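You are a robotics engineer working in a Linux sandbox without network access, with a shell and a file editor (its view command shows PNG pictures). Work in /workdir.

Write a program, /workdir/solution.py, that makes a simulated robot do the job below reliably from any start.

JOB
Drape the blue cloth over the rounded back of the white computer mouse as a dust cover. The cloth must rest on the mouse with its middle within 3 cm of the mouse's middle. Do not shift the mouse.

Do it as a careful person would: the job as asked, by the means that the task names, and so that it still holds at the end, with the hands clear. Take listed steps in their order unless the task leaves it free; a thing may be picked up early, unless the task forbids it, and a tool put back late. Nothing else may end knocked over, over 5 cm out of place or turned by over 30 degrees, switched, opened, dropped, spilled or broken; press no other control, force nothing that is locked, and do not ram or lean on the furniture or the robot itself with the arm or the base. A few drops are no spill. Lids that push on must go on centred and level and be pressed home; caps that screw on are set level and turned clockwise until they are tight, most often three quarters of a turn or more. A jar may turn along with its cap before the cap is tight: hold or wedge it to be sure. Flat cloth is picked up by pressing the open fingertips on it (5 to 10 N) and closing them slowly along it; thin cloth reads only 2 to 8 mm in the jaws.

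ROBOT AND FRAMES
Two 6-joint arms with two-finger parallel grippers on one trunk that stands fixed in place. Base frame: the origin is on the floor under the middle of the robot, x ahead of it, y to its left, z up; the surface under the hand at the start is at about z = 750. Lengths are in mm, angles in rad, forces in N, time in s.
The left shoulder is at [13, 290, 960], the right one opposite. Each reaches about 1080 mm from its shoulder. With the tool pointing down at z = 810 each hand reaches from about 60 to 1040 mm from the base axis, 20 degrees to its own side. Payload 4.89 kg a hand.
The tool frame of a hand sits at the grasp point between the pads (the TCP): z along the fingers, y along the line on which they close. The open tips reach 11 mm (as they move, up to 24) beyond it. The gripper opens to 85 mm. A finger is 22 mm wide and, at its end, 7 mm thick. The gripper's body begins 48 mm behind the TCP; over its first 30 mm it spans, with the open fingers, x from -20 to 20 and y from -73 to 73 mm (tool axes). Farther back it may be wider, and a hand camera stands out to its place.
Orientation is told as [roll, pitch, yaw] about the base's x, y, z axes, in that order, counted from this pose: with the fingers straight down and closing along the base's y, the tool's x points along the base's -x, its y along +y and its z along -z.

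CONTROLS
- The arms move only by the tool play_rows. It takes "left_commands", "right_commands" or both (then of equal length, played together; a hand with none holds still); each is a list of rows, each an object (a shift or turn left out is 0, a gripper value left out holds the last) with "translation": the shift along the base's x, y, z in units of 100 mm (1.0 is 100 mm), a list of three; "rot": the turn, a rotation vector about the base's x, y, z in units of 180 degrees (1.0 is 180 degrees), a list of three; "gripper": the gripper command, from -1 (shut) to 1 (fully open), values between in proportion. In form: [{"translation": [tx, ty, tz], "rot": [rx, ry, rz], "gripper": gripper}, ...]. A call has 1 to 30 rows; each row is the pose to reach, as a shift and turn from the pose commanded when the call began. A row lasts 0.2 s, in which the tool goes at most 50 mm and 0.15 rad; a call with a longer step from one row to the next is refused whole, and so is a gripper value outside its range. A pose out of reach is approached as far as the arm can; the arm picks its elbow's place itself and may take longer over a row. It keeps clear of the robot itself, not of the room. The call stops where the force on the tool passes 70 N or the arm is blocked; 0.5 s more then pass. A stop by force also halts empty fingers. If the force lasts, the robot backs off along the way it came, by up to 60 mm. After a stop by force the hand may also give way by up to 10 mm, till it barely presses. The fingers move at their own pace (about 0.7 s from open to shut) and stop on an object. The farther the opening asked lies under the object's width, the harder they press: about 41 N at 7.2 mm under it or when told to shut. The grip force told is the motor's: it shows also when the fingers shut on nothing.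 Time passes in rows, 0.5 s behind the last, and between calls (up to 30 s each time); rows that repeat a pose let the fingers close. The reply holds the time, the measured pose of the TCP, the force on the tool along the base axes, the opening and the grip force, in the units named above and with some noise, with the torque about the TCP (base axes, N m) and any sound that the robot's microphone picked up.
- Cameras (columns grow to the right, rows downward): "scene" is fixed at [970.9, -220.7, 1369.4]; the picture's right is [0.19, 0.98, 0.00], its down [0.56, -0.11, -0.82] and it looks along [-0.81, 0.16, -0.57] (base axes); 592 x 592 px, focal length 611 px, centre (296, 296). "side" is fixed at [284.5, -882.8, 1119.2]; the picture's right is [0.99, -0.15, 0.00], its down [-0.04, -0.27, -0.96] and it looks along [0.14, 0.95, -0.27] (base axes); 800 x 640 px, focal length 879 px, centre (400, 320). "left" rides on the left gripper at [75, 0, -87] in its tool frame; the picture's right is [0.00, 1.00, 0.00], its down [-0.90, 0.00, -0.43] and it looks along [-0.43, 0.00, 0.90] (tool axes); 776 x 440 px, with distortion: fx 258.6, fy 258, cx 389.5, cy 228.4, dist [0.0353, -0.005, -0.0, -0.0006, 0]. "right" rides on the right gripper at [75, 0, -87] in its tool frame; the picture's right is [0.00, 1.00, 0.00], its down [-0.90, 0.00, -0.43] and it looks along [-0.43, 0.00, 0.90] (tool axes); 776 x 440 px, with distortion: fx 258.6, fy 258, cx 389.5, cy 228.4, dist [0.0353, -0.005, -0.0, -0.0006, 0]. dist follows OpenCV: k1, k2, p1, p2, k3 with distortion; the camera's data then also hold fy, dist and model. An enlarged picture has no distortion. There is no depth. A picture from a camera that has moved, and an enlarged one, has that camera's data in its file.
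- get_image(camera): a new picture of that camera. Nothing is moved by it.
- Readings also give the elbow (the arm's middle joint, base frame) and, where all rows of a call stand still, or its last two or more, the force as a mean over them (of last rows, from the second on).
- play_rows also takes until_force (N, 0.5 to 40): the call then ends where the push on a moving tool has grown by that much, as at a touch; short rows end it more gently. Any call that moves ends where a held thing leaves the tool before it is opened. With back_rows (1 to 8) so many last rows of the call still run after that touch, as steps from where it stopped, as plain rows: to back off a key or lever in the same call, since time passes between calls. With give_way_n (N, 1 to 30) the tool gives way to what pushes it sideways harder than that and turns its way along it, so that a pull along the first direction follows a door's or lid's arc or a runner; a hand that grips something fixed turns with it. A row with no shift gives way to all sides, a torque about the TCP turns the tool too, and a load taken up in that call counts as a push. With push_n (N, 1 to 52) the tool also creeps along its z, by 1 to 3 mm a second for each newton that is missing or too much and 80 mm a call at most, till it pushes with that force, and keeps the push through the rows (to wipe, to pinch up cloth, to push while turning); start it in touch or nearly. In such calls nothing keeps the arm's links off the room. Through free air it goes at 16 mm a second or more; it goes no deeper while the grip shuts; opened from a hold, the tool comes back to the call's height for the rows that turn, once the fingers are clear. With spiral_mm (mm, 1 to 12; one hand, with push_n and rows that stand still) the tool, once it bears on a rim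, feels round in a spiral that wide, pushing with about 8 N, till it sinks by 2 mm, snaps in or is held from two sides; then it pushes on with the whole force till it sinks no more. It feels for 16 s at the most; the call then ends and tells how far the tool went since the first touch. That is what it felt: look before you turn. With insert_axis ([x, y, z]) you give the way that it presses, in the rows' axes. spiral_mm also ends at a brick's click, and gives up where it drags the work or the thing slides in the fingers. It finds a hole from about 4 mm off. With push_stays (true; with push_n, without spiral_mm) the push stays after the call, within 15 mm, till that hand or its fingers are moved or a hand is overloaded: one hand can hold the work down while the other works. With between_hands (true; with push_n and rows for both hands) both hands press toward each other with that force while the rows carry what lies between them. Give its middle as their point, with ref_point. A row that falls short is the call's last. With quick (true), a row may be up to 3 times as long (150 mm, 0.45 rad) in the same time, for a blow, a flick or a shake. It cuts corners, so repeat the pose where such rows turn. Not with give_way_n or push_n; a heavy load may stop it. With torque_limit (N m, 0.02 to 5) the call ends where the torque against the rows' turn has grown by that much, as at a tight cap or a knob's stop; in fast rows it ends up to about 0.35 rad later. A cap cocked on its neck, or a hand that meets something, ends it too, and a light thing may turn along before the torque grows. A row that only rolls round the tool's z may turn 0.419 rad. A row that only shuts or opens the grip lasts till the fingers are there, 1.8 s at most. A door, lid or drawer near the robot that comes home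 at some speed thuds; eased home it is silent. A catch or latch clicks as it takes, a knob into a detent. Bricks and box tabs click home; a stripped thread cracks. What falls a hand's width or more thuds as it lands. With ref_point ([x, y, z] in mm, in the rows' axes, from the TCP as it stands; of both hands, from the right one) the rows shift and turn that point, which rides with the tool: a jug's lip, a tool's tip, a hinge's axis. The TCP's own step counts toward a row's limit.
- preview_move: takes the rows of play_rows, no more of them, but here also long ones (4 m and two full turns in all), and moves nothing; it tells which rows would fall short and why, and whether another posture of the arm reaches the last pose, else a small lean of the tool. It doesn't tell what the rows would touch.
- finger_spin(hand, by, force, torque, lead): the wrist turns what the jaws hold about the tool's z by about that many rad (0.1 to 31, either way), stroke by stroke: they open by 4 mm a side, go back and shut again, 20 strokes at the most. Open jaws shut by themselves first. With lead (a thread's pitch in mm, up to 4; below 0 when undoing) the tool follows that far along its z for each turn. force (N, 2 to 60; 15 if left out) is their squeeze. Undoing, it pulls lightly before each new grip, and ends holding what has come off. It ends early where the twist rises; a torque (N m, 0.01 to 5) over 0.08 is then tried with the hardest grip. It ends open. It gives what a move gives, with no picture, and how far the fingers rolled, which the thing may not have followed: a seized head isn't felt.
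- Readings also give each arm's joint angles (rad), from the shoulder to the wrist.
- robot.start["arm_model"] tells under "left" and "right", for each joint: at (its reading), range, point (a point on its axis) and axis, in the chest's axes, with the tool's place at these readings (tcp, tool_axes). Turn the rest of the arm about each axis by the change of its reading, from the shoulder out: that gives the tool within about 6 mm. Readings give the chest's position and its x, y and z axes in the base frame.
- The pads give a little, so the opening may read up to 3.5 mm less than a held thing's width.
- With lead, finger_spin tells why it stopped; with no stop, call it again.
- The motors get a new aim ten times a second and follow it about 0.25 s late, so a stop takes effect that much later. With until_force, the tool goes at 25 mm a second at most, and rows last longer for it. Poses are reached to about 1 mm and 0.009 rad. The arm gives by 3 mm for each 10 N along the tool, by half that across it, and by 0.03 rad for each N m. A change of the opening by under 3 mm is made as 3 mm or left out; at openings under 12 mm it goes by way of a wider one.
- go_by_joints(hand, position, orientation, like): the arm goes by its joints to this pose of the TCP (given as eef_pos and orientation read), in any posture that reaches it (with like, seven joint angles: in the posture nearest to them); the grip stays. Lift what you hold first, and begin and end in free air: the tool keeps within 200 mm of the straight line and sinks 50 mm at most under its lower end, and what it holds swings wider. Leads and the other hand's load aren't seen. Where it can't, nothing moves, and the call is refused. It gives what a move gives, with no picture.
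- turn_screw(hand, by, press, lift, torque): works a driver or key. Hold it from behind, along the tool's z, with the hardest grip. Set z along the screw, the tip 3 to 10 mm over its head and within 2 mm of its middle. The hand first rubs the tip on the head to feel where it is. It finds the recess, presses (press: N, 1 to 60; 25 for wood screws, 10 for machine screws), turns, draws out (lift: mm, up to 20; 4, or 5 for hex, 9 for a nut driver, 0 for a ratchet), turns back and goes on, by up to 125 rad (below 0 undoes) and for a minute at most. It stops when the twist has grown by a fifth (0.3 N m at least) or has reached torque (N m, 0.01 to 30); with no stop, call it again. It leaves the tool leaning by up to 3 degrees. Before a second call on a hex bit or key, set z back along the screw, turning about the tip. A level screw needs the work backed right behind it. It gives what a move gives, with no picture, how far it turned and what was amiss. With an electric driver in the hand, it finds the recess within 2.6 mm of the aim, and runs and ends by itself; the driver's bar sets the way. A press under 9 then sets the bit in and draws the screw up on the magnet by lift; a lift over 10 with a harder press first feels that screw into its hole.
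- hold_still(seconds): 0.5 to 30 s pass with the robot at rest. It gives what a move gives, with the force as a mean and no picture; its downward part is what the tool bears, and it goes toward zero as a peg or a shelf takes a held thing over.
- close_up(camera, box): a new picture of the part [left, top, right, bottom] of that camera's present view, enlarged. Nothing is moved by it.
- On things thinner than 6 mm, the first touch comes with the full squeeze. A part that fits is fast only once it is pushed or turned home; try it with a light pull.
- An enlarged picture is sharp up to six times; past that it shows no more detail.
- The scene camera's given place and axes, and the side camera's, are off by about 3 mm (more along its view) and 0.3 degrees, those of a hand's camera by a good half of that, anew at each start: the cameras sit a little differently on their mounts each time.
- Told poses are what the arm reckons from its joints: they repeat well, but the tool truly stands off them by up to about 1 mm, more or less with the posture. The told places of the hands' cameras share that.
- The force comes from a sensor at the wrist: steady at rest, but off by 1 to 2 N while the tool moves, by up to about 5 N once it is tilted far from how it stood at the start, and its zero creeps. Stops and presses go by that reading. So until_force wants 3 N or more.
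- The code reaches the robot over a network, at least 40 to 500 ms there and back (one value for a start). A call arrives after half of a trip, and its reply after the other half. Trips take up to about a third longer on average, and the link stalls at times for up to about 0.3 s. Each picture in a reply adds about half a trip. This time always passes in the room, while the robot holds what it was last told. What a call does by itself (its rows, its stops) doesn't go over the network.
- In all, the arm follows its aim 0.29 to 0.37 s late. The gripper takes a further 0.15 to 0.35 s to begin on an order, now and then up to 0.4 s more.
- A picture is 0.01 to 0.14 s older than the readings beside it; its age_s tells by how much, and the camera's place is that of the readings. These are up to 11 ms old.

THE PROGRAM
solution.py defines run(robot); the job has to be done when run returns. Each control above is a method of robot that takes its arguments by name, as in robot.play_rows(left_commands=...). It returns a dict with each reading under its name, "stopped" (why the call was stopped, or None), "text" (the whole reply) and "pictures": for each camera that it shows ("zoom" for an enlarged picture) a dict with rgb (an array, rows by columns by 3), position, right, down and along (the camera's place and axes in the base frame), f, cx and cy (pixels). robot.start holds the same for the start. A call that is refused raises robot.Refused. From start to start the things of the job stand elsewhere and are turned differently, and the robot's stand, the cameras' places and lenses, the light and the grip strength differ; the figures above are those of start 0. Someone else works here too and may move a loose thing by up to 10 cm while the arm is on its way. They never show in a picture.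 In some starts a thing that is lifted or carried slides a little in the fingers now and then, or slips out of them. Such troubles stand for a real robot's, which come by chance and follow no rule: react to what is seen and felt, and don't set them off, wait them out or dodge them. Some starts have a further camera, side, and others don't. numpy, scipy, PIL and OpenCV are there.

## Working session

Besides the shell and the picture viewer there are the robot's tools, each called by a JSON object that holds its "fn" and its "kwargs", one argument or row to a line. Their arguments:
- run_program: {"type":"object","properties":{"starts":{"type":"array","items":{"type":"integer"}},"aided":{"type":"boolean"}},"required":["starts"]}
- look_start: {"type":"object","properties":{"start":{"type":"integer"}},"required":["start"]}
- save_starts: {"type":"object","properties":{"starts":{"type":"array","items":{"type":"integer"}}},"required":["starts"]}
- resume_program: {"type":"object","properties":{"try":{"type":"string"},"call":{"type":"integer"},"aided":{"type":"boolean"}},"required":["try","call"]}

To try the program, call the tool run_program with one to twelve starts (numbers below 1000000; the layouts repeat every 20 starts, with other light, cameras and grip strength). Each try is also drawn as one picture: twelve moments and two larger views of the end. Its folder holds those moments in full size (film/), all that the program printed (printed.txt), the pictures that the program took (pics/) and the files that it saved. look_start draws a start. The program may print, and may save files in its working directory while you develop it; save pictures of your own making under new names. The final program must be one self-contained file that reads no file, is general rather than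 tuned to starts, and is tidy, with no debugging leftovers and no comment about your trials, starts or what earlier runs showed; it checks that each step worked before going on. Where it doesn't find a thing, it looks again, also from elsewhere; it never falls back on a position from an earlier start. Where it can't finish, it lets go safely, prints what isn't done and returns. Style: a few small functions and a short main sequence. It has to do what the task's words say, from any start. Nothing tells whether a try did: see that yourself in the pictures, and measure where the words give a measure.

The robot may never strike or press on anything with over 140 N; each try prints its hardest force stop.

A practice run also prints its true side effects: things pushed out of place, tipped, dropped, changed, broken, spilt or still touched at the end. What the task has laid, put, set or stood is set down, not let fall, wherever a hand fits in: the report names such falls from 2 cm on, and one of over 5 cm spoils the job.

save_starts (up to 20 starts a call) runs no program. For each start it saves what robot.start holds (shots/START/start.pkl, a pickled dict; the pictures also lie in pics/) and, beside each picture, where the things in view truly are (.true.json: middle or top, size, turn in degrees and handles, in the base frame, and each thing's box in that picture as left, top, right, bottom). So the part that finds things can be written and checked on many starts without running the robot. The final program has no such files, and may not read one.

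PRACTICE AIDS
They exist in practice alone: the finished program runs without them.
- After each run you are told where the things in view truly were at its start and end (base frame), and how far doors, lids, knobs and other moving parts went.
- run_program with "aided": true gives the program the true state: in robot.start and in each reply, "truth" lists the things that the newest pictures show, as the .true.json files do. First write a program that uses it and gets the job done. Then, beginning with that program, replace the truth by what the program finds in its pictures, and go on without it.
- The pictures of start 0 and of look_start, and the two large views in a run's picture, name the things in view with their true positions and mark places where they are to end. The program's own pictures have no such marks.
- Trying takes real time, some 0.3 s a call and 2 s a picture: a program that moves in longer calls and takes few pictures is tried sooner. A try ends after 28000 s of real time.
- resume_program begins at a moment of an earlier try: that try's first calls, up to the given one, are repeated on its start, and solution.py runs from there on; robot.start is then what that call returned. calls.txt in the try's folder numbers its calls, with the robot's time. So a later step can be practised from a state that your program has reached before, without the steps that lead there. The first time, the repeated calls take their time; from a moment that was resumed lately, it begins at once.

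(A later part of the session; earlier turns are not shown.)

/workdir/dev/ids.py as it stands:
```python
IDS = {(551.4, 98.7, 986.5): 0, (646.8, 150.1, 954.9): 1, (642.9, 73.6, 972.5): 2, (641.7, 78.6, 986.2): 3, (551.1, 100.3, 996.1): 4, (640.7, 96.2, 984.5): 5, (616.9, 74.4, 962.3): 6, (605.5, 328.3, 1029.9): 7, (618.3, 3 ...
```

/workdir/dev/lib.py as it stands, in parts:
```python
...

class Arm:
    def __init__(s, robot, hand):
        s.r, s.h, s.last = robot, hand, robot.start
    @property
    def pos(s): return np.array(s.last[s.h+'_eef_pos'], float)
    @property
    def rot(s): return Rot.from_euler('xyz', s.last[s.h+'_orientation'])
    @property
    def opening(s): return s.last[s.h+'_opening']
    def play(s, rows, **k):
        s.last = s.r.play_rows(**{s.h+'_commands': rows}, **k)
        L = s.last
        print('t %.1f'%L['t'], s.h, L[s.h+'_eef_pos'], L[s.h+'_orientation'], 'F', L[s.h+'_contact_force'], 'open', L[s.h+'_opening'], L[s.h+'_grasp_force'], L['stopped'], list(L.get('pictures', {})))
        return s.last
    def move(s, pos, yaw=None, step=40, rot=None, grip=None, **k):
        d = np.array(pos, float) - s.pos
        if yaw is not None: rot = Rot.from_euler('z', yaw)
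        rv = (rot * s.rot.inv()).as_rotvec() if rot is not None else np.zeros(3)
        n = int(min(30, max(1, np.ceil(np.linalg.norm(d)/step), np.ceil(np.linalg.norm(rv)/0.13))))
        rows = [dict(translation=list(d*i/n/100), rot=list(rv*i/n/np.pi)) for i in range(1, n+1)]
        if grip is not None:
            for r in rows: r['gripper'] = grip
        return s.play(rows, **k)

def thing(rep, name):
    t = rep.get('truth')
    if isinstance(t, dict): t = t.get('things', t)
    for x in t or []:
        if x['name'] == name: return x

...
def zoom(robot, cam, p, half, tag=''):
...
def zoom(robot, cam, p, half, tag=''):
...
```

{"fn": "run_program", "kwargs": {
  "starts": [0,1,2,4],
  "aided": true
}}

```text
start 0: the program ran to its end; ended at 37 s after 15 calls; force stops 0; side effects: none; picture: runs/003_start0/film.png
truly, at the start (base frame, mm): microfibre cloth middle [404.0, -212.0, 753.0], its own corners [[316.0, -150.0, 757.0], [342.0, -295.0, 753.0], [487.0, -272.0, 756.0], [461.0, -127.0, 753.0]], 100% lying open; computer mouse middle [350.0, 40.0, 762.0], turned -90.0 degrees; fisheye lens middle [651.0, -42.0, 835.0], turned -90.0 degrees; focus ring middle [651.0, -42.0, 824.0], turned to 60.0 degrees (shut 0.0, open 120.0); camera antenna middle [638.0, -50.0, 817.0], turned to 1.3 degrees (shut 0.0, open 90.0); right arrow key middle [614.0, 176.0, 759.0], slid to -0.0 (shut 0.0, open 2.0); down arrow key middle [602.0, 191.0, 759.0], slid to -0.0 (shut 0.0, open 2.0); up arrow key middle [610.0, 195.0, 759.0], slid to -0.0 (shut 0.0, open 2.0); left arrow key middle [598.0, 210.0, 759.0], slid to -0.0 (shut 0.0, open 2.0); right shift key middle [626.0, 195.0, 759.0], slid to -0.0 (shut 0.0, open 2.0); door camera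 middle [651.0, -42.0, 792.0], turned -152.0 degrees; right control key middle [590.0, 227.0, 759.0], slid to -0.0 (shut 0.0, open 2.0); enter key middle [645.0, 198.0, 759.0], slid to -0.0 (shut 0.0, open 2.0); slash key middle [613.0, 223.0, 759.0], slid to -0.0 (shut 0.0, open 2.0); quote key middle [634.0, 222.0, 759.0], slid to -0.0 (shut 0.0, open 2.0); full-stop key middle [605.0, 240.0, 759.0], slid to -0.0 (shut 0.0, open 2.0)
truly, at the end (base frame, mm): microfibre cloth middle [343.0, 46.0, 777.0], its own corners [[334.0, 113.0, 753.0], [330.0, -20.0, 760.0], [384.0, -27.0, 753.0], [347.0, 100.0, 763.0]], 51% lying open; computer mouse middle [350.0, 40.0, 762.0], turned -90.0 degrees; scroll wheel middle [350.0, 4.0, 764.0], turned to 0.0 degrees (shut 0.0, open 360.0); left mouse button middle [362.0, 10.0, 763.0], turned to -0.0 degrees (shut 0.0, open 2.0); right mouse button middle [338.0, 10.0, 763.0], turned to -0.0 degrees (shut 0.0, open 2.0); function key middle [512.0, 391.0, 759.0], slid to -0.0 (shut 0.0, open 2.0); menu key middle [520.0, 374.0, 759.0], slid to -0.0 (shut 0.0, open 2.0); left control key middle [504.0, 408.0, 759.0], slid to -0.0 (shut 0.0, open 2.0); left shift key middle [526.0, 405.0, 759.0], slid to -0.0 (shut 0.0, open 2.0); left alt key middle [529.0, 354.0, 759.0], slid to -0.0 (shut 0.0, open 2.0); letter z key middle [539.0, 377.0, 759.0], slid to -0.0 (shut 0.0, open 2.0); letter x key middle [547.0, 360.0, 759.0], slid to -0.0 (shut 0.0, open 2.0); letter a key middle [552.0, 394.0, 759.0], slid to -0.0 (shut 0.0, open 2.0); caps lock key middle [541.0, 418.0, 759.0], slid to -0.0 (shut 0.0, open 2.0); letter s key middle [561.0, 377.0, 759.0], slid to -0.0 (shut 0.0, open 2.0); letter c key middle [556.0, 343.0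, 759.0], slid to -0.0 (shut 0.0, open 2.0)
truly, parts that move: focus ring turns from 0 (shut) to 120 (open) degrees: 60 at the start, 60 to 60 on the way, 60 at the end; camera antenna turns from 0 (shut) to 90 (open) degrees: 1.3 at the start, 1.3 to 1.3 on the way, 1.3 at the end; right arrow key slides from 0 (shut) to 2 (open) mm: -0 at the start, -0 to -0 on the way, -0 at the end; down arrow key slides from 0 (shut) to 2 (open) mm: -0 at the start, -0 to -0 on the way, -0 at the end; up arrow key slides from 0 (shut) to 2 (open) mm: -0 at the start, -0 to -0 on the way, -0 at the end; left arrow key slides from 0 (shut) to 2 (open) mm: -0 at the start, -0 to -0 on the way, -0 at the end; right shift key slides from 0 (shut) to 2 (open) mm: -0 at the start, -0 to -0 on the way, -0 at the end; right control key slides from 0 (shut) to 2 (open) mm: -0 at the start, -0 to -0 on the way, -0 at the end
t 2.5 left [499.9, 380.8, 1000.4] [-0.003, -0.002, 0.0] F [0.4, -0.3, -0.1] open 85.1 0.1 None []
t 6.3 right [404.2, -211.9, 950.2] [0.002, 0.003, 1.743] F [-0.7, 0.5, -0.1] open 85.1 0.0 None []
t 8.3 right [403.4, -211.8, 790.4] [-0.003, -0.002, 1.743] F [0.3, 0.3, 0.3] open 85.1 0.1 None []
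t 11.5 right [404.2, -212.0, 764.2] [-0.003, -0.002, 1.743] F [-0.6, 0.3, 1.8] open 85.1 0.8 stopped in row 12 (right hand): the force on the tool changed by as much as was asked; the commanded pose now lies on the row's line, as far along as the tool got []
t 18.4 right [404.7, -212.0, 776.6] [0.0, -0.003, 1.746] F [-1.3, -0.6, 6.8] open 8.5 24.5 None []
## pinched (([403.0, -212.0, 758.0], [[334.0, -169.0, 757.0], [358.0, -279.0, 753.0], [471.0, -251.0, 755.0], [441.0, -139.0, 753.0]], 773.0, 0.61), ([350.0, 40.0, 762.0], -90.0))
t 21.6 right [403.8, -211.9, 887.8] [0.0, -0.005, 1.746] F [-0.7, -0.1, 0.2] open 8.5 24.4 None []
t 24.8 right [349.8, 39.8, 889.5] [-0.004, 0.004, 1.574] F [-0.2, -0.6, 0.1] open 8.5 24.0 None []
## over (([349.0, 40.0, 857.0], [[323.0, 108.0, 827.0], [318.0, -18.0, 821.0], [383.0, -25.0, 839.0], [380.0, 99.0, 823.0]], 883.0, 0.29), ([350.0, 40.0, 762.0], -90.0))
t 29.7 right [350.1, 39.9, 813.0] [-0.004, 0.002, 1.574] F [-0.6, 0.0, 0.8] open 8.5 24.2 None []
## low2 (([351.0, 42.0, 785.0], [[341.0, 112.0, 760.0], [327.0, -18.0, 760.0], [379.0, -23.0, 761.0], [364.0, 108.0, 768.0]], 807.0, 0.34), ([350.0, 40.0, 762.0], -90.0))
t 32.9 right [350.1, 39.8, 812.5] [-0.004, 0.002, 1.576] F [-0.7, 0.1, 0.6] open 50.8 0.0 None []
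t 35.5 right [349.5, 39.9, 950.0] [-0.004, 0.002, 1.576] F [-0.6, -0.7, 0.2] open 50.8 0.0 None []
## end (([343.0, 46.0, 777.0], [[334.0, 113.0, 753.0], [330.0, -20.0, 760.0], [384.0, -27.0, 753.0], [347.0, 100.0, 763.0]], 798.0, 0.51), ([350.0, 40.0, 762.0], -90.0))
## end (([343.0, 46.0, 777.0], [[334.0, 113.0, 753.0], [330.0, -20.0, 760.0], [384.0, -27.0, 753.0], [347.0, 100.0, 763.0]], 798.0, 0.51), ([350.0, 40.0, 762.0], -90.0))

start 1: the program ran to its end; ended at 34 s after 15 calls; force stops 0; side effects: none; picture: runs/003_start1/film.png
truly, at the start (base frame, mm): microfibre cloth middle [404.0, -212.0, 753.0], its own corners [[316.0, -150.0, 757.0], [342.0, -295.0, 753.0], [487.0, -272.0, 756.0], [461.0, -127.0, 753.0]], 100% lying open; computer mouse middle [350.0, 40.0, 762.0], turned -90.0 degrees; plastic grass middle [785.0, 255.0, 830.0], turned -73.0 degrees; right arrow key middle [614.0, 176.0, 759.0], slid to -0.0 (shut 0.0, open 2.0); enter key middle [645.0, 199.0, 759.0], slid to -0.0 (shut 0.0, open 2.0); right shift key middle [626.0, 195.0, 759.0], slid to -0.0 (shut 0.0, open 2.0); backslash key middle [665.0, 200.0, 759.0], slid to -0.0 (shut 0.0, open 2.0); up arrow key middle [610.0, 195.0, 759.0], slid to -0.0 (shut 0.0, open 2.0); down arrow key middle [602.0, 191.0, 759.0], slid to -0.0 (shut 0.0, open 2.0); close-bracket key middle [657.0, 217.0, 759.0], slid to -0.0 (shut 0.0, open 2.0); backspace key middle [681.0, 213.0, 759.0], slid to -0.0 (shut 0.0, open 2.0); quote key middle [634.0, 222.0, 759.0], slid to -0.0 (shut 0.0, open 2.0); left arrow key middle [598.0, 210.0, 759.0], slid to -0.0 (shut 0.0, open 2.0); slash key middle [613.0, 223.0, 759.0], slid to -0.0 (shut 0.0, open 2.0); open-bracket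 key middle [649.0, 235.0, 759.0], slid to -0.0 (shut 0.0, open 2.0); delete key middle [700.0, 217.0, 759.0], slid to -0.0 (shut 0.0, open 2.0)
truly, at the end (base frame, mm): microfibre cloth middle [345.0, 44.0, 769.0], its own corners [[345.0, 110.0, 758.0], [337.0, -28.0, 760.0], [414.0, -2.0, 754.0], [352.0, 106.0, 758.0]], 57% lying open; computer mouse middle [350.0, 40.0, 762.0], turned -90.0 degrees; left mouse button middle [362.0, 11.0, 763.0], turned to -0.0 degrees (shut 0.0, open 2.0); right mouse button middle [338.0, 10.0, 763.0], turned to -0.0 degrees (shut 0.0, open 2.0); function key middle [512.0, 391.0, 759.0], slid to -0.0 (shut 0.0, open 2.0); menu key middle [520.0, 374.0, 759.0], slid to -0.0 (shut 0.0, open 2.0); left control key middle [504.0, 408.0, 759.0], slid to -0.0 (shut 0.0, open 2.0); left shift key middle [526.0, 406.0, 759.0], slid to -0.0 (shut 0.0, open 2.0); left alt key middle [529.0, 354.0, 759.0], slid to -0.0 (shut 0.0, open 2.0); letter z key middle [539.0, 378.0, 759.0], slid to -0.0 (shut 0.0, open 2.0); letter x key middle [547.0, 360.0, 759.0], slid to -0.0 (shut 0.0, open 2.0); letter a key middle [552.0, 394.0, 759.0], slid to -0.0 (shut 0.0, open 2.0); caps lock key middle [541.0, 418.0, 759.0], slid to -0.0 (shut 0.0, open 2.0); letter s key middle [560.0, 377.0, 759.0], slid to -0.0 (shut 0.0, open 2.0); letter c key middle [556.0, 343.0, 759.0], slid to -0.0 (shut 0.0, open 2.0); letter d key middle [569.0, 360.0, 759.0], slid to -0.0 (shut 0.0, open 2.0)
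truly, parts that move: right arrow key slides from 0 (shut) to 2 (open) mm: -0 at the start, -0 to -0 on the way, -0 at the end; enter key slides from 0 (shut) to 2 (open) mm: -0 at the start, -0 to -0 on the way, -0 at the end; right shift key slides from 0 (shut) to 2 (open) mm: -0 at the start, -0 to -0 on the way, -0 at the end; backslash key slides from 0 (shut) to 2 (open) mm: -0 at the start, -0 to -0 on the way, -0 at the end; up arrow key slides from 0 (shut) to 2 (open) mm: -0 at the start, -0 to -0 on the way, -0 at the end; down arrow key slides from 0 (shut) to 2 (open) mm: -0 at the start, -0 to -0 on the way, -0 at the end; close-bracket key slides from 0 (shut) to 2 (open) mm: -0 at the start, -0 to -0 on the way, -0 at the end; backspace key slides from 0 (shut) to 2 (open) mm: -0 at the start, -0 to -0 on the way, -0 at the end
t 2.3 left [500.0, 380.0, 999.8] [-0.002, -0.002, 0.0] F [-0.3, -0.2, 0.2] open 85.3 0.0 None []
t 5.8 right [404.0, -212.2, 950.0] [0.006, 0.0, 1.749] F [0.8, -0.2, -0.4] open 55.1 0.0 None []
t 7.7 right [403.9, -211.7, 789.8] [-0.003, 0.0, 1.742] F [0.6, 0.3, 0.5] open 55.1 0.0 None []
t 9.9 right [404.1, -211.9, 773.8] [-0.002, 0.0, 1.738] F [-0.4, -0.3, 3.1] open 55.1 0.0 stopped in row 8 (right hand): the force on the tool changed by as much as was asked; the commanded pose now lies on the row's line, as far along as the tool got []
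t 19.0 right [404.9, -212.0, 778.3] [-0.009, 0.003, 1.74] F [0.5, 1.9, 6.7] open 7.3 13.0 None []
## pinched (([403.0, -212.0, 758.0], [[330.0, -163.0, 757.0], [351.0, -281.0, 753.0], [471.0, -265.0, 759.0], [449.0, -136.0, 753.0]], 778.0, 0.7), ([350.0, 40.0, 762.0], -90.0))
t 21.4 right [403.3, -212.1, 887.4] [-0.005, 0.003, 1.739] F [0.5, 0.1, -0.5] open 7.3 11.8 None []
t 24.4 right [349.5, 40.1, 889.7] [-0.002, 0.002, 1.574] F [0.6, 0.1, 0.0] open 7.3 12.3 None []
## over (([350.0, 41.0, 845.0], [[348.0, 113.0, 813.0], [330.0, -28.0, 814.0], [359.0, -11.0, 799.0], [370.0, 97.0, 806.0]], 880.0, 0.24), ([350.0, 40.0, 762.0], -90.0))
t 28.4 right [350.7, 40.1, 812.1] [0.0, 0.0, 1.574] F [0.2, 0.0, 0.9] open 7.3 12.2 None []
## low2 (([352.0, 42.0, 779.0], [[348.0, 109.0, 757.0], [330.0, -27.0, 760.0], [407.0, -2.0, 754.0], [360.0, 104.0, 763.0]], 802.0, 0.46), ([350.0, 40.0, 762.0], -90.0))
t 31.2 right [350.7, 40.1, 812.2] [0.0, 0.0, 1.574] F [0.2, 0.1, 0.7] open 50.7 0.1 None []
t 33.3 right [349.7, 39.6, 949.9] [-0.002, -0.002, 1.574] F [0.6, 0.4, -0.2] open 50.7 0.0 None []
## end (([345.0, 44.0, 769.0], [[345.0, 110.0, 758.0], [337.0, -28.0, 760.0], [414.0, -2.0, 754.0], [352.0, 106.0, 758.0]], 793.0, 0.57), ([350.0, 40.0, 762.0], -90.0))
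## end (([345.0, 44.0, 769.0], [[345.0, 110.0, 758.0], [337.0, -28.0, 760.0], [414.0, -2.0, 754.0], [352.0, 106.0, 758.0]], 793.0, 0.57), ([350.0, 40.0, 762.0], -90.0))

start 2: the program ran to its end; ended at 34 s after 15 calls; force stops 0; side effects: none; picture: runs/003_start2/film.png
truly, at the start (base frame, mm): microfibre cloth middle [404.0, -212.0, 753.0], its own corners [[316.0, -150.0, 757.0], [342.0, -295.0, 753.0], [487.0, -272.0, 756.0], [461.0, -127.0, 753.0]], 100% lying open; computer mouse middle [350.0, 40.0, 762.0], turned -90.0 degrees; fisheye lens middle [651.0, -42.0, 835.0], turned -90.0 degrees; focus ring middle [651.0, -42.0, 824.0], turned to 60.0 degrees (shut 0.0, open 120.0); camera antenna middle [638.0, -50.0, 817.0], turned to 1.3 degrees (shut 0.0, open 90.0); door camera middle [651.0, -42.0, 792.0], turned -152.0 degrees; rear cover middle [651.0, -42.0, 768.0], turned -152.0 degrees; right arrow key middle [614.0, 176.0, 759.0], slid to -0.0 (shut 0.0, open 2.0); right shift key middle [626.0, 195.0, 759.0], slid to -0.0 (shut 0.0, open 2.0); down arrow key middle [602.0, 191.0, 759.0], slid to -0.0 (shut 0.0, open 2.0); enter key middle [645.0, 198.0, 759.0], slid to -0.0 (shut 0.0, open 2.0); up arrow key middle [610.0, 195.0, 759.0], slid to -0.0 (shut 0.0, open 2.0); backslash key middle [666.0, 200.0, 759.0], slid to -0.0 (shut 0.0, open 2.0); left arrow key middle [598.0, 210.0, 759.0], slid to -0.0 (shut 0.0, open 2.0); backspace key middle [681.0, 213.0, 759.0], slid to -0.0 (shut 0.0, open 2.0); close-bracket key middle [657.0, 217.0, 759.0], slid to -0.0 (shut 0.0, open 2.0)
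truly, at the end (base frame, mm): microfibre cloth middle [336.0, 40.0, 775.0], its own corners [[292.0, 114.0, 754.0], [336.0, -18.0, 764.0], [386.0, -1.0, 762.0], [325.0, 103.0, 759.0]], 51% lying open; computer mouse middle [350.0, 40.0, 762.0], turned -90.0 degrees; scroll wheel middle [350.0, 4.0, 764.0], turned to 0.0 degrees (shut 0.0, open 360.0); left mouse button middle [362.0, 10.0, 763.0], turned to -0.0 degrees (shut 0.0, open 2.0); right mouse button middle [338.0, 10.0, 763.0], turned to -0.0 degrees (shut 0.0, open 2.0); function key middle [512.0, 391.0, 759.0], slid to -0.0 (shut 0.0, open 2.0); menu key middle [520.0, 374.0, 759.0], slid to -0.0 (shut 0.0, open 2.0); left control key middle [504.0, 408.0, 759.0], slid to -0.0 (shut 0.0, open 2.0); left shift key middle [526.0, 405.0, 759.0], slid to -0.0 (shut 0.0, open 2.0); left alt key middle [529.0, 354.0, 759.0], slid to -0.0 (shut 0.0, open 2.0); letter z key middle [539.0, 377.0, 759.0], slid to -0.0 (shut 0.0, open 2.0); letter x key middle [547.0, 360.0, 759.0], slid to -0.0 (shut 0.0, open 2.0); letter a key middle [552.0, 394.0, 759.0], slid to -0.0 (shut 0.0, open 2.0); caps lock key middle [541.0, 418.0, 759.0], slid to -0.0 (shut 0.0, open 2.0); letter s key middle [561.0, 377.0, 759.0], slid to -0.0 (shut 0.0, open 2.0); letter c key middle [556.0, 343.0, 759.0], slid to -0.0 (shut 0.0, open 2.0)
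truly, parts that move: focus ring turns from 0 (shut) to 120 (open) degrees: 60 at the start, 60 to 60 on the way, 60 at the end; camera antenna turns from 0 (shut) to 90 (open) degrees: 1.3 at the start, 1.3 to 1.3 on the way, 1.3 at the end; right arrow key slides from 0 (shut) to 2 (open) mm: -0 at the start, -0 to -0 on the way, -0 at the end; right shift key slides from 0 (shut) to 2 (open) mm: -0 at the start, -0 to -0 on the way, -0 at the end; down arrow key slides from 0 (shut) to 2 (open) mm: -0 at the start, -0 to -0 on the way, -0 at the end; enter key slides from 0 (shut) to 2 (open) mm: -0 at the start, -0 to -0 on the way, -0 at the end; up arrow key slides from 0 (shut) to 2 (open) mm: -0 at the start, -0 to -0 on the way, -0 at the end; backslash key slides from 0 (shut) to 2 (open) mm: -0 at the start, -0 to -0 on the way, -0 at the end
t 2.6 left [499.4, 380.4, 1000.0] [-0.002, -0.003, 0.0] F [0.9, -0.7, 0.6] open 85.1 0.1 None []
t 6.2 right [403.9, -211.6, 950.4] [0.0, 0.004, 1.746] F [0.2, -0.6, 0.3] open 35.6 0.0 None []
t 8.1 right [404.2, -211.8, 789.9] [0.0, -0.002, 1.745] F [-0.4, -0.1, -0.1] open 35.6 0.0 None []
t 10.2 right [404.1, -211.8, 776.7] [-0.002, -0.002, 1.745] F [-0.4, 0.3, 1.7] open 35.6 0.5 stopped in row 8 (right hand): the force on the tool changed by as much as was asked; the commanded pose now lies on the row's line, as far along as the tool got []
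t 18.2 right [404.6, -212.3, 777.8] [-0.007, -0.003, 1.747] F [0.5, 1.1, 7.5] open 6.9 7.4 None []
## pinched (([405.0, -211.0, 755.0], [[334.0, -146.0, 757.0], [345.0, -286.0, 753.0], [483.0, -264.0, 757.0], [454.0, -132.0, 753.0]], 776.0, 0.86), ([350.0, 40.0, 762.0], -90.0))
t 20.6 right [403.3, -212.2, 887.8] [-0.004, -0.004, 1.747] F [0.2, 0.2, -0.8] open 6.0 5.3 None []
t 23.6 right [350.0, 40.5, 889.5] [0.002, 0.002, 1.571] F [0.3, 0.7, 0.1] open 6.0 5.5 None []
## over (([351.0, 40.0, 836.0], [[353.0, 107.0, 799.0], [341.0, -17.0, 793.0], [366.0, -26.0, 802.0], [364.0, 101.0, 799.0]], 877.0, 0.22), ([350.0, 40.0, 762.0], -90.0))
t 27.9 right [350.2, 39.7, 809.0] [0.002, 0.0, 1.571] F [-0.5, -0.5, 1.2] open 6.0 5.6 None []
## low2 (([345.0, 40.0, 778.0], [[300.0, 108.0, 753.0], [351.0, -19.0, 768.0], [390.0, -10.0, 756.0], [330.0, 103.0, 760.0]], 797.0, 0.43), ([350.0, 40.0, 762.0], -90.0))
t 31.4 right [350.2, 39.7, 808.4] [0.002, 0.0, 1.571] F [-0.4, 0.4, -0.5] open 50.8 0.1 None []
t 33.8 right [349.8, 39.8, 949.7] [0.002, 0.0, 1.571] F [0.3, 0.4, -0.5] open 50.8 0.1 None []
## end (([336.0, 40.0, 775.0], [[292.0, 114.0, 754.0], [336.0, -18.0, 764.0], [386.0, -1.0, 762.0], [325.0, 103.0, 759.0]], 795.0, 0.51), ([350.0, 40.0, 762.0], -90.0))
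## end (([336.0, 40.0, 775.0], [[292.0, 114.0, 754.0], [336.0, -18.0, 764.0], [386.0, -1.0, 762.0], [325.0, 103.0, 759.0]], 795.0, 0.51), ([350.0, 40.0, 762.0], -90.0))

start 4: the program ran to its end; ended at 36 s after 15 calls; force stops 0; side effects: none; picture: runs/003_start4/film.png
truly, at the start (base frame, mm): microfibre cloth middle [404.0, -212.0, 753.0], its own corners [[316.0, -150.0, 757.0], [342.0, -295.0, 753.0], [487.0, -272.0, 756.0], [461.0, -127.0, 753.0]], 100% lying open; computer mouse middle [350.0, 40.0, 762.0], turned -90.0 degrees; fisheye lens middle [651.0, -42.0, 835.0], turned -90.0 degrees; focus ring middle [651.0, -42.0, 824.0], turned to 60.0 degrees (shut 0.0, open 120.0); camera antenna middle [638.0, -50.0, 817.0], turned to 1.3 degrees (shut 0.0, open 90.0); power bank button middle [576.0, -584.0, 773.0], slid to -0.0 (shut 0.0, open 2.0); power bank middle [571.0, -556.0, 761.0], turned -20.0 degrees; right arrow key middle [614.0, 176.0, 759.0], slid to -0.0 (shut 0.0, open 2.0); down arrow key middle [602.0, 191.0, 759.0], slid to -0.0 (shut 0.0, open 2.0); up arrow key middle [610.0, 195.0, 759.0], slid to -0.0 (shut 0.0, open 2.0); left arrow key middle [598.0, 210.0, 759.0], slid to -0.0 (shut 0.0, open 2.0); right shift key middle [626.0, 195.0, 759.0], slid to -0.0 (shut 0.0, open 2.0); door camera middle [651.0, -42.0, 792.0], turned -152.0 degrees; right control key middle [590.0, 227.0, 759.0], slid to -0.0 (shut 0.0, open 2.0); enter key middle [645.0, 198.0, 759.0], slid to -0.0 (shut 0.0, open 2.0); slash key middle [613.0, 223.0, 759.0], slid to -0.0 (shut 0.0, open 2.0)
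truly, at the end (base frame, mm): microfibre cloth middle [330.0, 40.0, 776.0], its own corners [[288.0, 112.0, 755.0], [337.0, -21.0, 763.0], [382.0, 11.0, 771.0], [309.0, 104.0, 752.0]], 46% lying open; computer mouse middle [350.0, 40.0, 762.0], turned -90.0 degrees; left mouse button middle [362.0, 10.0, 763.0], turned to -0.0 degrees (shut 0.0, open 2.0); right mouse button middle [338.0, 10.0, 763.0], turned to -0.0 degrees (shut 0.0, open 2.0); function key middle [512.0, 391.0, 759.0], slid to -0.0 (shut 0.0, open 2.0); menu key middle [520.0, 374.0, 759.0], slid to -0.0 (shut 0.0, open 2.0); left control key middle [504.0, 408.0, 759.0], slid to -0.0 (shut 0.0, open 2.0); left shift key middle [526.0, 405.0, 759.0], slid to -0.0 (shut 0.0, open 2.0); left alt key middle [529.0, 354.0, 759.0], slid to -0.0 (shut 0.0, open 2.0); letter z key middle [539.0, 377.0, 759.0], slid to -0.0 (shut 0.0, open 2.0); letter x key middle [547.0, 360.0, 759.0], slid to -0.0 (shut 0.0, open 2.0); letter a key middle [552.0, 394.0, 759.0], slid to -0.0 (shut 0.0, open 2.0); caps lock key middle [541.0, 418.0, 759.0], slid to -0.0 (shut 0.0, open 2.0); letter s key middle [561.0, 377.0, 759.0], slid to -0.0 (shut 0.0, open 2.0); letter c key middle [556.0, 343.0, 759.0], slid to -0.0 (shut 0.0, open 2.0); letter d key middle [569.0, 360.0, 759.0], slid to -0.0 (shut 0.0, open 2.0)
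truly, parts that move: focus ring turns from 0 (shut) to 120 (open) degrees: 60 at the start, 60 to 60 on the way, 60 at the end; camera antenna turns from 0 (shut) to 90 (open) degrees: 1.3 at the start, 1.3 to 1.3 on the way, 1.3 at the end; power bank button slides from 0 (shut) to 2 (open) mm: -0 at the start, -0 to -0 on the way, -0 at the end; right arrow key slides from 0 (shut) to 2 (open) mm: -0 at the start, -0 to -0 on the way, -0 at the end; down arrow key slides from 0 (shut) to 2 (open) mm: -0 at the start, -0 to -0 on the way, -0 at the end; up arrow key slides from 0 (shut) to 2 (open) mm: -0 at the start, -0 to -0 on the way, -0 at the end; left arrow key slides from 0 (shut) to 2 (open) mm: -0 at the start, -0 to -0 on the way, -0 at the end; right shift key slides from 0 (shut) to 2 (open) mm: -0 at the start, -0 to -0 on the way, -0 at the end
t 2.3 left [500.1, 380.4, 1000.5] [-0.003, -0.002, -0.002] F [0.4, -0.2, 0.3] open 85.1 0.0 None []
t 5.8 right [403.8, -211.8, 949.6] [0.0, 0.0, 1.749] F [-0.1, -0.2, -0.4] open 55.1 0.2 None []
t 7.3 right [404.6, -212.4, 790.4] [0.002, -0.002, 1.747] F [0.1, 0.4, -0.1] open 55.1 0.0 None []
t 9.7 right [404.1, -212.0, 773.6] [0.002, -0.002, 1.745] F [0.0, 0.2, 2.6] open 55.1 0.1 stopped in row 8 (right hand): the force on the tool changed by as much as was asked; the commanded pose now lies on the row's line, as far along as the tool got []
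t 19.6 right [404.8, -211.8, 777.9] [0.0, -0.002, 1.747] F [0.7, 0.1, 6.6] open 8.2 6.9 None []
## pinched (([403.0, -212.0, 758.0], [[328.0, -163.0, 756.0], [350.0, -282.0, 753.0], [474.0, -264.0, 759.0], [448.0, -136.0, 753.0]], 776.0, 0.72), ([350.0, 40.0, 762.0], -90.0))
t 22.1 right [402.9, -212.0, 887.3] [0.002, -0.002, 1.747] F [-0.1, 0.5, -0.6] open 7.9 7.2 None []
t 25.0 right [349.9, 40.3, 889.8] [-0.002, 0.008, 1.569] F [0.0, 0.5, -0.2] open 7.9 5.9 None []
## over (([350.0, 40.0, 847.0], [[339.0, 113.0, 813.0], [339.0, -25.0, 810.0], [380.0, -20.0, 813.0], [368.0, 99.0, 807.0]], 880.0, 0.25), ([350.0, 40.0, 762.0], -90.0))
t 29.8 right [350.9, 40.1, 806.8] [0.0, 0.002, 1.571] F [-0.7, -0.5, 2.6] open 7.9 6.4 stopped in row 18 (right hand): the force on the tool changed by as much as was asked; the commanded pose now lies on the row's line, as far along as the tool got []
## low2 (([342.0, 41.0, 778.0], [[298.0, 107.0, 756.0], [343.0, -22.0, 763.0], [390.0, 2.0, 762.0], [320.0, 103.0, 754.0]], 801.0, 0.39), ([350.0, 40.0, 762.0], -90.0))
t 33.2 right [350.2, 39.0, 806.1] [0.002, 0.002, 1.571] F [0.1, -0.3, 0.1] open 51.2 0.0 None []
t 35.6 right [350.2, 40.5, 949.9] [0.0, 0.002, 1.571] F [-0.2, 0.2, -0.4] open 51.2 0.1 None []
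## end (([330.0, 40.0, 776.0], [[288.0, 112.0, 755.0], [337.0, -21.0, 763.0], [382.0, 11.0, 771.0], [309.0, 104.0, 752.0]], 803.0, 0.46), ([350.0, 40.0, 762.0], -90.0))
## end (([330.0, 40.0, 776.0], [[288.0, 112.0, 755.0], [337.0, -21.0, 763.0], [382.0, 11.0, 771.0], [309.0, 104.0, 752.0]], 803.0, 0.46), ([350.0, 40.0, 762.0], -90.0))
```

```bash
cd /workdir; cat > dev/sheet.py <<'E'
import sys, glob, cv2, numpy as np
out, cols, size = sys.argv[1], int(sys.argv[2]), int(sys.argv[3])
ims=[]; H=int(size*.8)
for f in sys.argv[4:]:
    im=cv2.imread(f); k=min(size/im.shape[1], H/im.shape[0]); im=cv2.resize(im,None,fx=k,fy=k,interpolation=cv2.INTER_AREA)
    b=np.zeros((H,size,3),np.uint8); im=im[:H,:size]; b[:im.shape[0],:im.shape[1]]=im
    cv2.putText(b,f.split('/')[1][4:]+' '+f.split('/')[-1][:-4],(4,16),0,.5,(0,255,255),1); ims.append(b)
while len(ims)%cols: ims.append(ims[0]*0)
cv2.imwrite(out,np.vstack([np.hstack(ims[j:j+cols]) for j in range(0,len(ims),cols)]))
E
python3 dev/sheet.py dev/s.png 5 360 runs/003_start*/pics/*zoom*.png
```

```text
(no output)
```

View /workdir/dev/s.png

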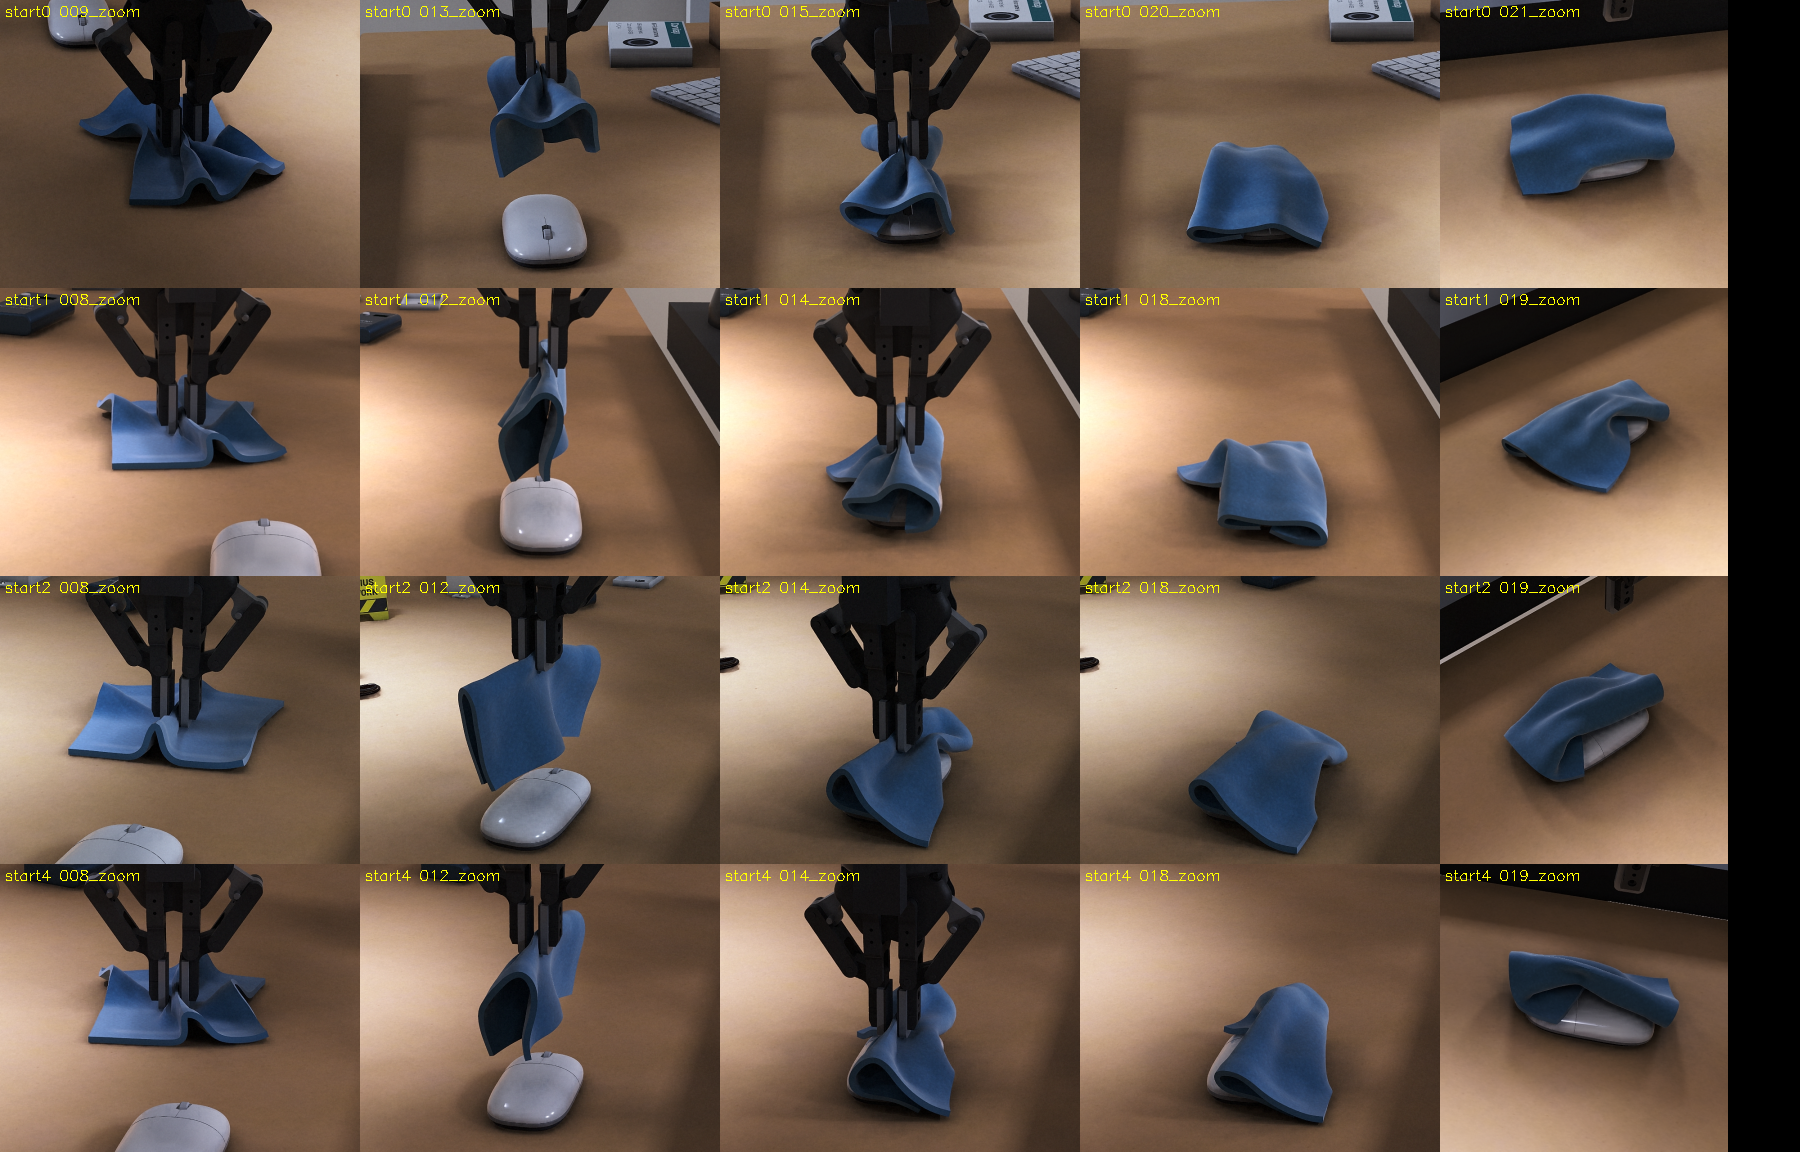

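```bash
cd /workdir; python3 - <<'E'
s=open('dev/lib.py').read()
s=s.replace("        print('t %.1f'%L['t']","        if s.verbose: print('t %.1f'%L['t']").replace("class Arm:\n","class Arm:\n    verbose = False\n")
s=s.replace("    def move(s,","""    def path(s, pts, step=10, **k):
        pts = [s.pos] + [np.array(p, float) for p in pts]
        d = np.r_[0, np.cumsum(np.linalg.norm(np.diff(pts, axis=0), axis=1))]
        n = int(min(30, np.ceil(d[-1]/step)))
        P = np.stack([np.interp(np.linspace(0, d[-1], n+1)[1:], d, np.array(pts)[:, i]) for i in range(3)], 1)
        return s.play([dict(translation=list((p-pts[0])/100)) for p in P], **k)
    def move(s,""")
open('dev/lib.py','w').write(s)
E
cat > dev/e3.py <<'E'
def U(a): return np.array([np.cos(a), np.sin(a), 0])
def run(robot):
    sid = IDS[tuple(robot.start['left_eef_pos'])]
    # pleat?, width, inset, drag direction (deg)
    pleat, width, inset, drag = {0:(False,45,30,0), 1:(True,50,18,0), 2:(True,50,18,90), 4:(False,45,30,90)}[sid]
    R, L = Arm(robot, 'right'), Arm(robot, 'left')
    c = thing(robot.start, 'microfibre cloth'); m = thing(robot.start, 'computer mouse')
    C = np.array(c['centre']); M = np.array(m['centre']); M[2]=0; C[2]=0
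    L.move([500, 380, 1000])
    a = np.radians(10+drag); b = np.radians(drag); off = 0 if pleat else (np.pi/2 if drag == 0 else -np.pi/2)
    G = C + U(a)*(73.5-inset)
    Z = np.array([0,0,1.])
    g0 = width/42.5-1
    R.move(G+Z*950, a+off, grip=g0)
    R.move(G+Z*790)
    r = R.move(G+Z*750, step=3, until_force=5)
    r = R.play([dict(gripper=g) for g in np.linspace(g0, -1, int(width/5.5))[1:]] + [dict(gripper=-1)]*3, push_n=7)
    print(R.pos, R.opening, r['right_grasp_force'])
    zoom(robot, 'side', C+Z*750, 130, 'pinched')
    R.path([G-U(a)*20+Z*830, G-U(a)*50+Z*940], step=15)
    R.move(M-U(b)*75+Z*940, b+off, step=25)
    zoom(robot, 'side', M-U(b)*75+Z*840, 150, 'over')
    e = 73.5-inset
    R.path([M-U(b)*70+Z*900, M-U(b)*30+Z*865, M+U(b)*10+Z*835, M+U(b)*(e-10)+Z*805], step=8)
    zoom(robot, 'side', M+Z*780, 130, 'low2')
    R.play([dict(gripper=g) for g in np.linspace(-1, 0, 6)[1:]])
    R.move(R.pos+Z*140, step=20)
    zoom(robot, 'side', M+Z*780, 130, 'end')
    zoom(robot, 'scene', M+Z*760, 130, 'end')
E
cat dev/ids.py dev/lib.py dev/e3.py > solution.py
```

```text
(no output)
```

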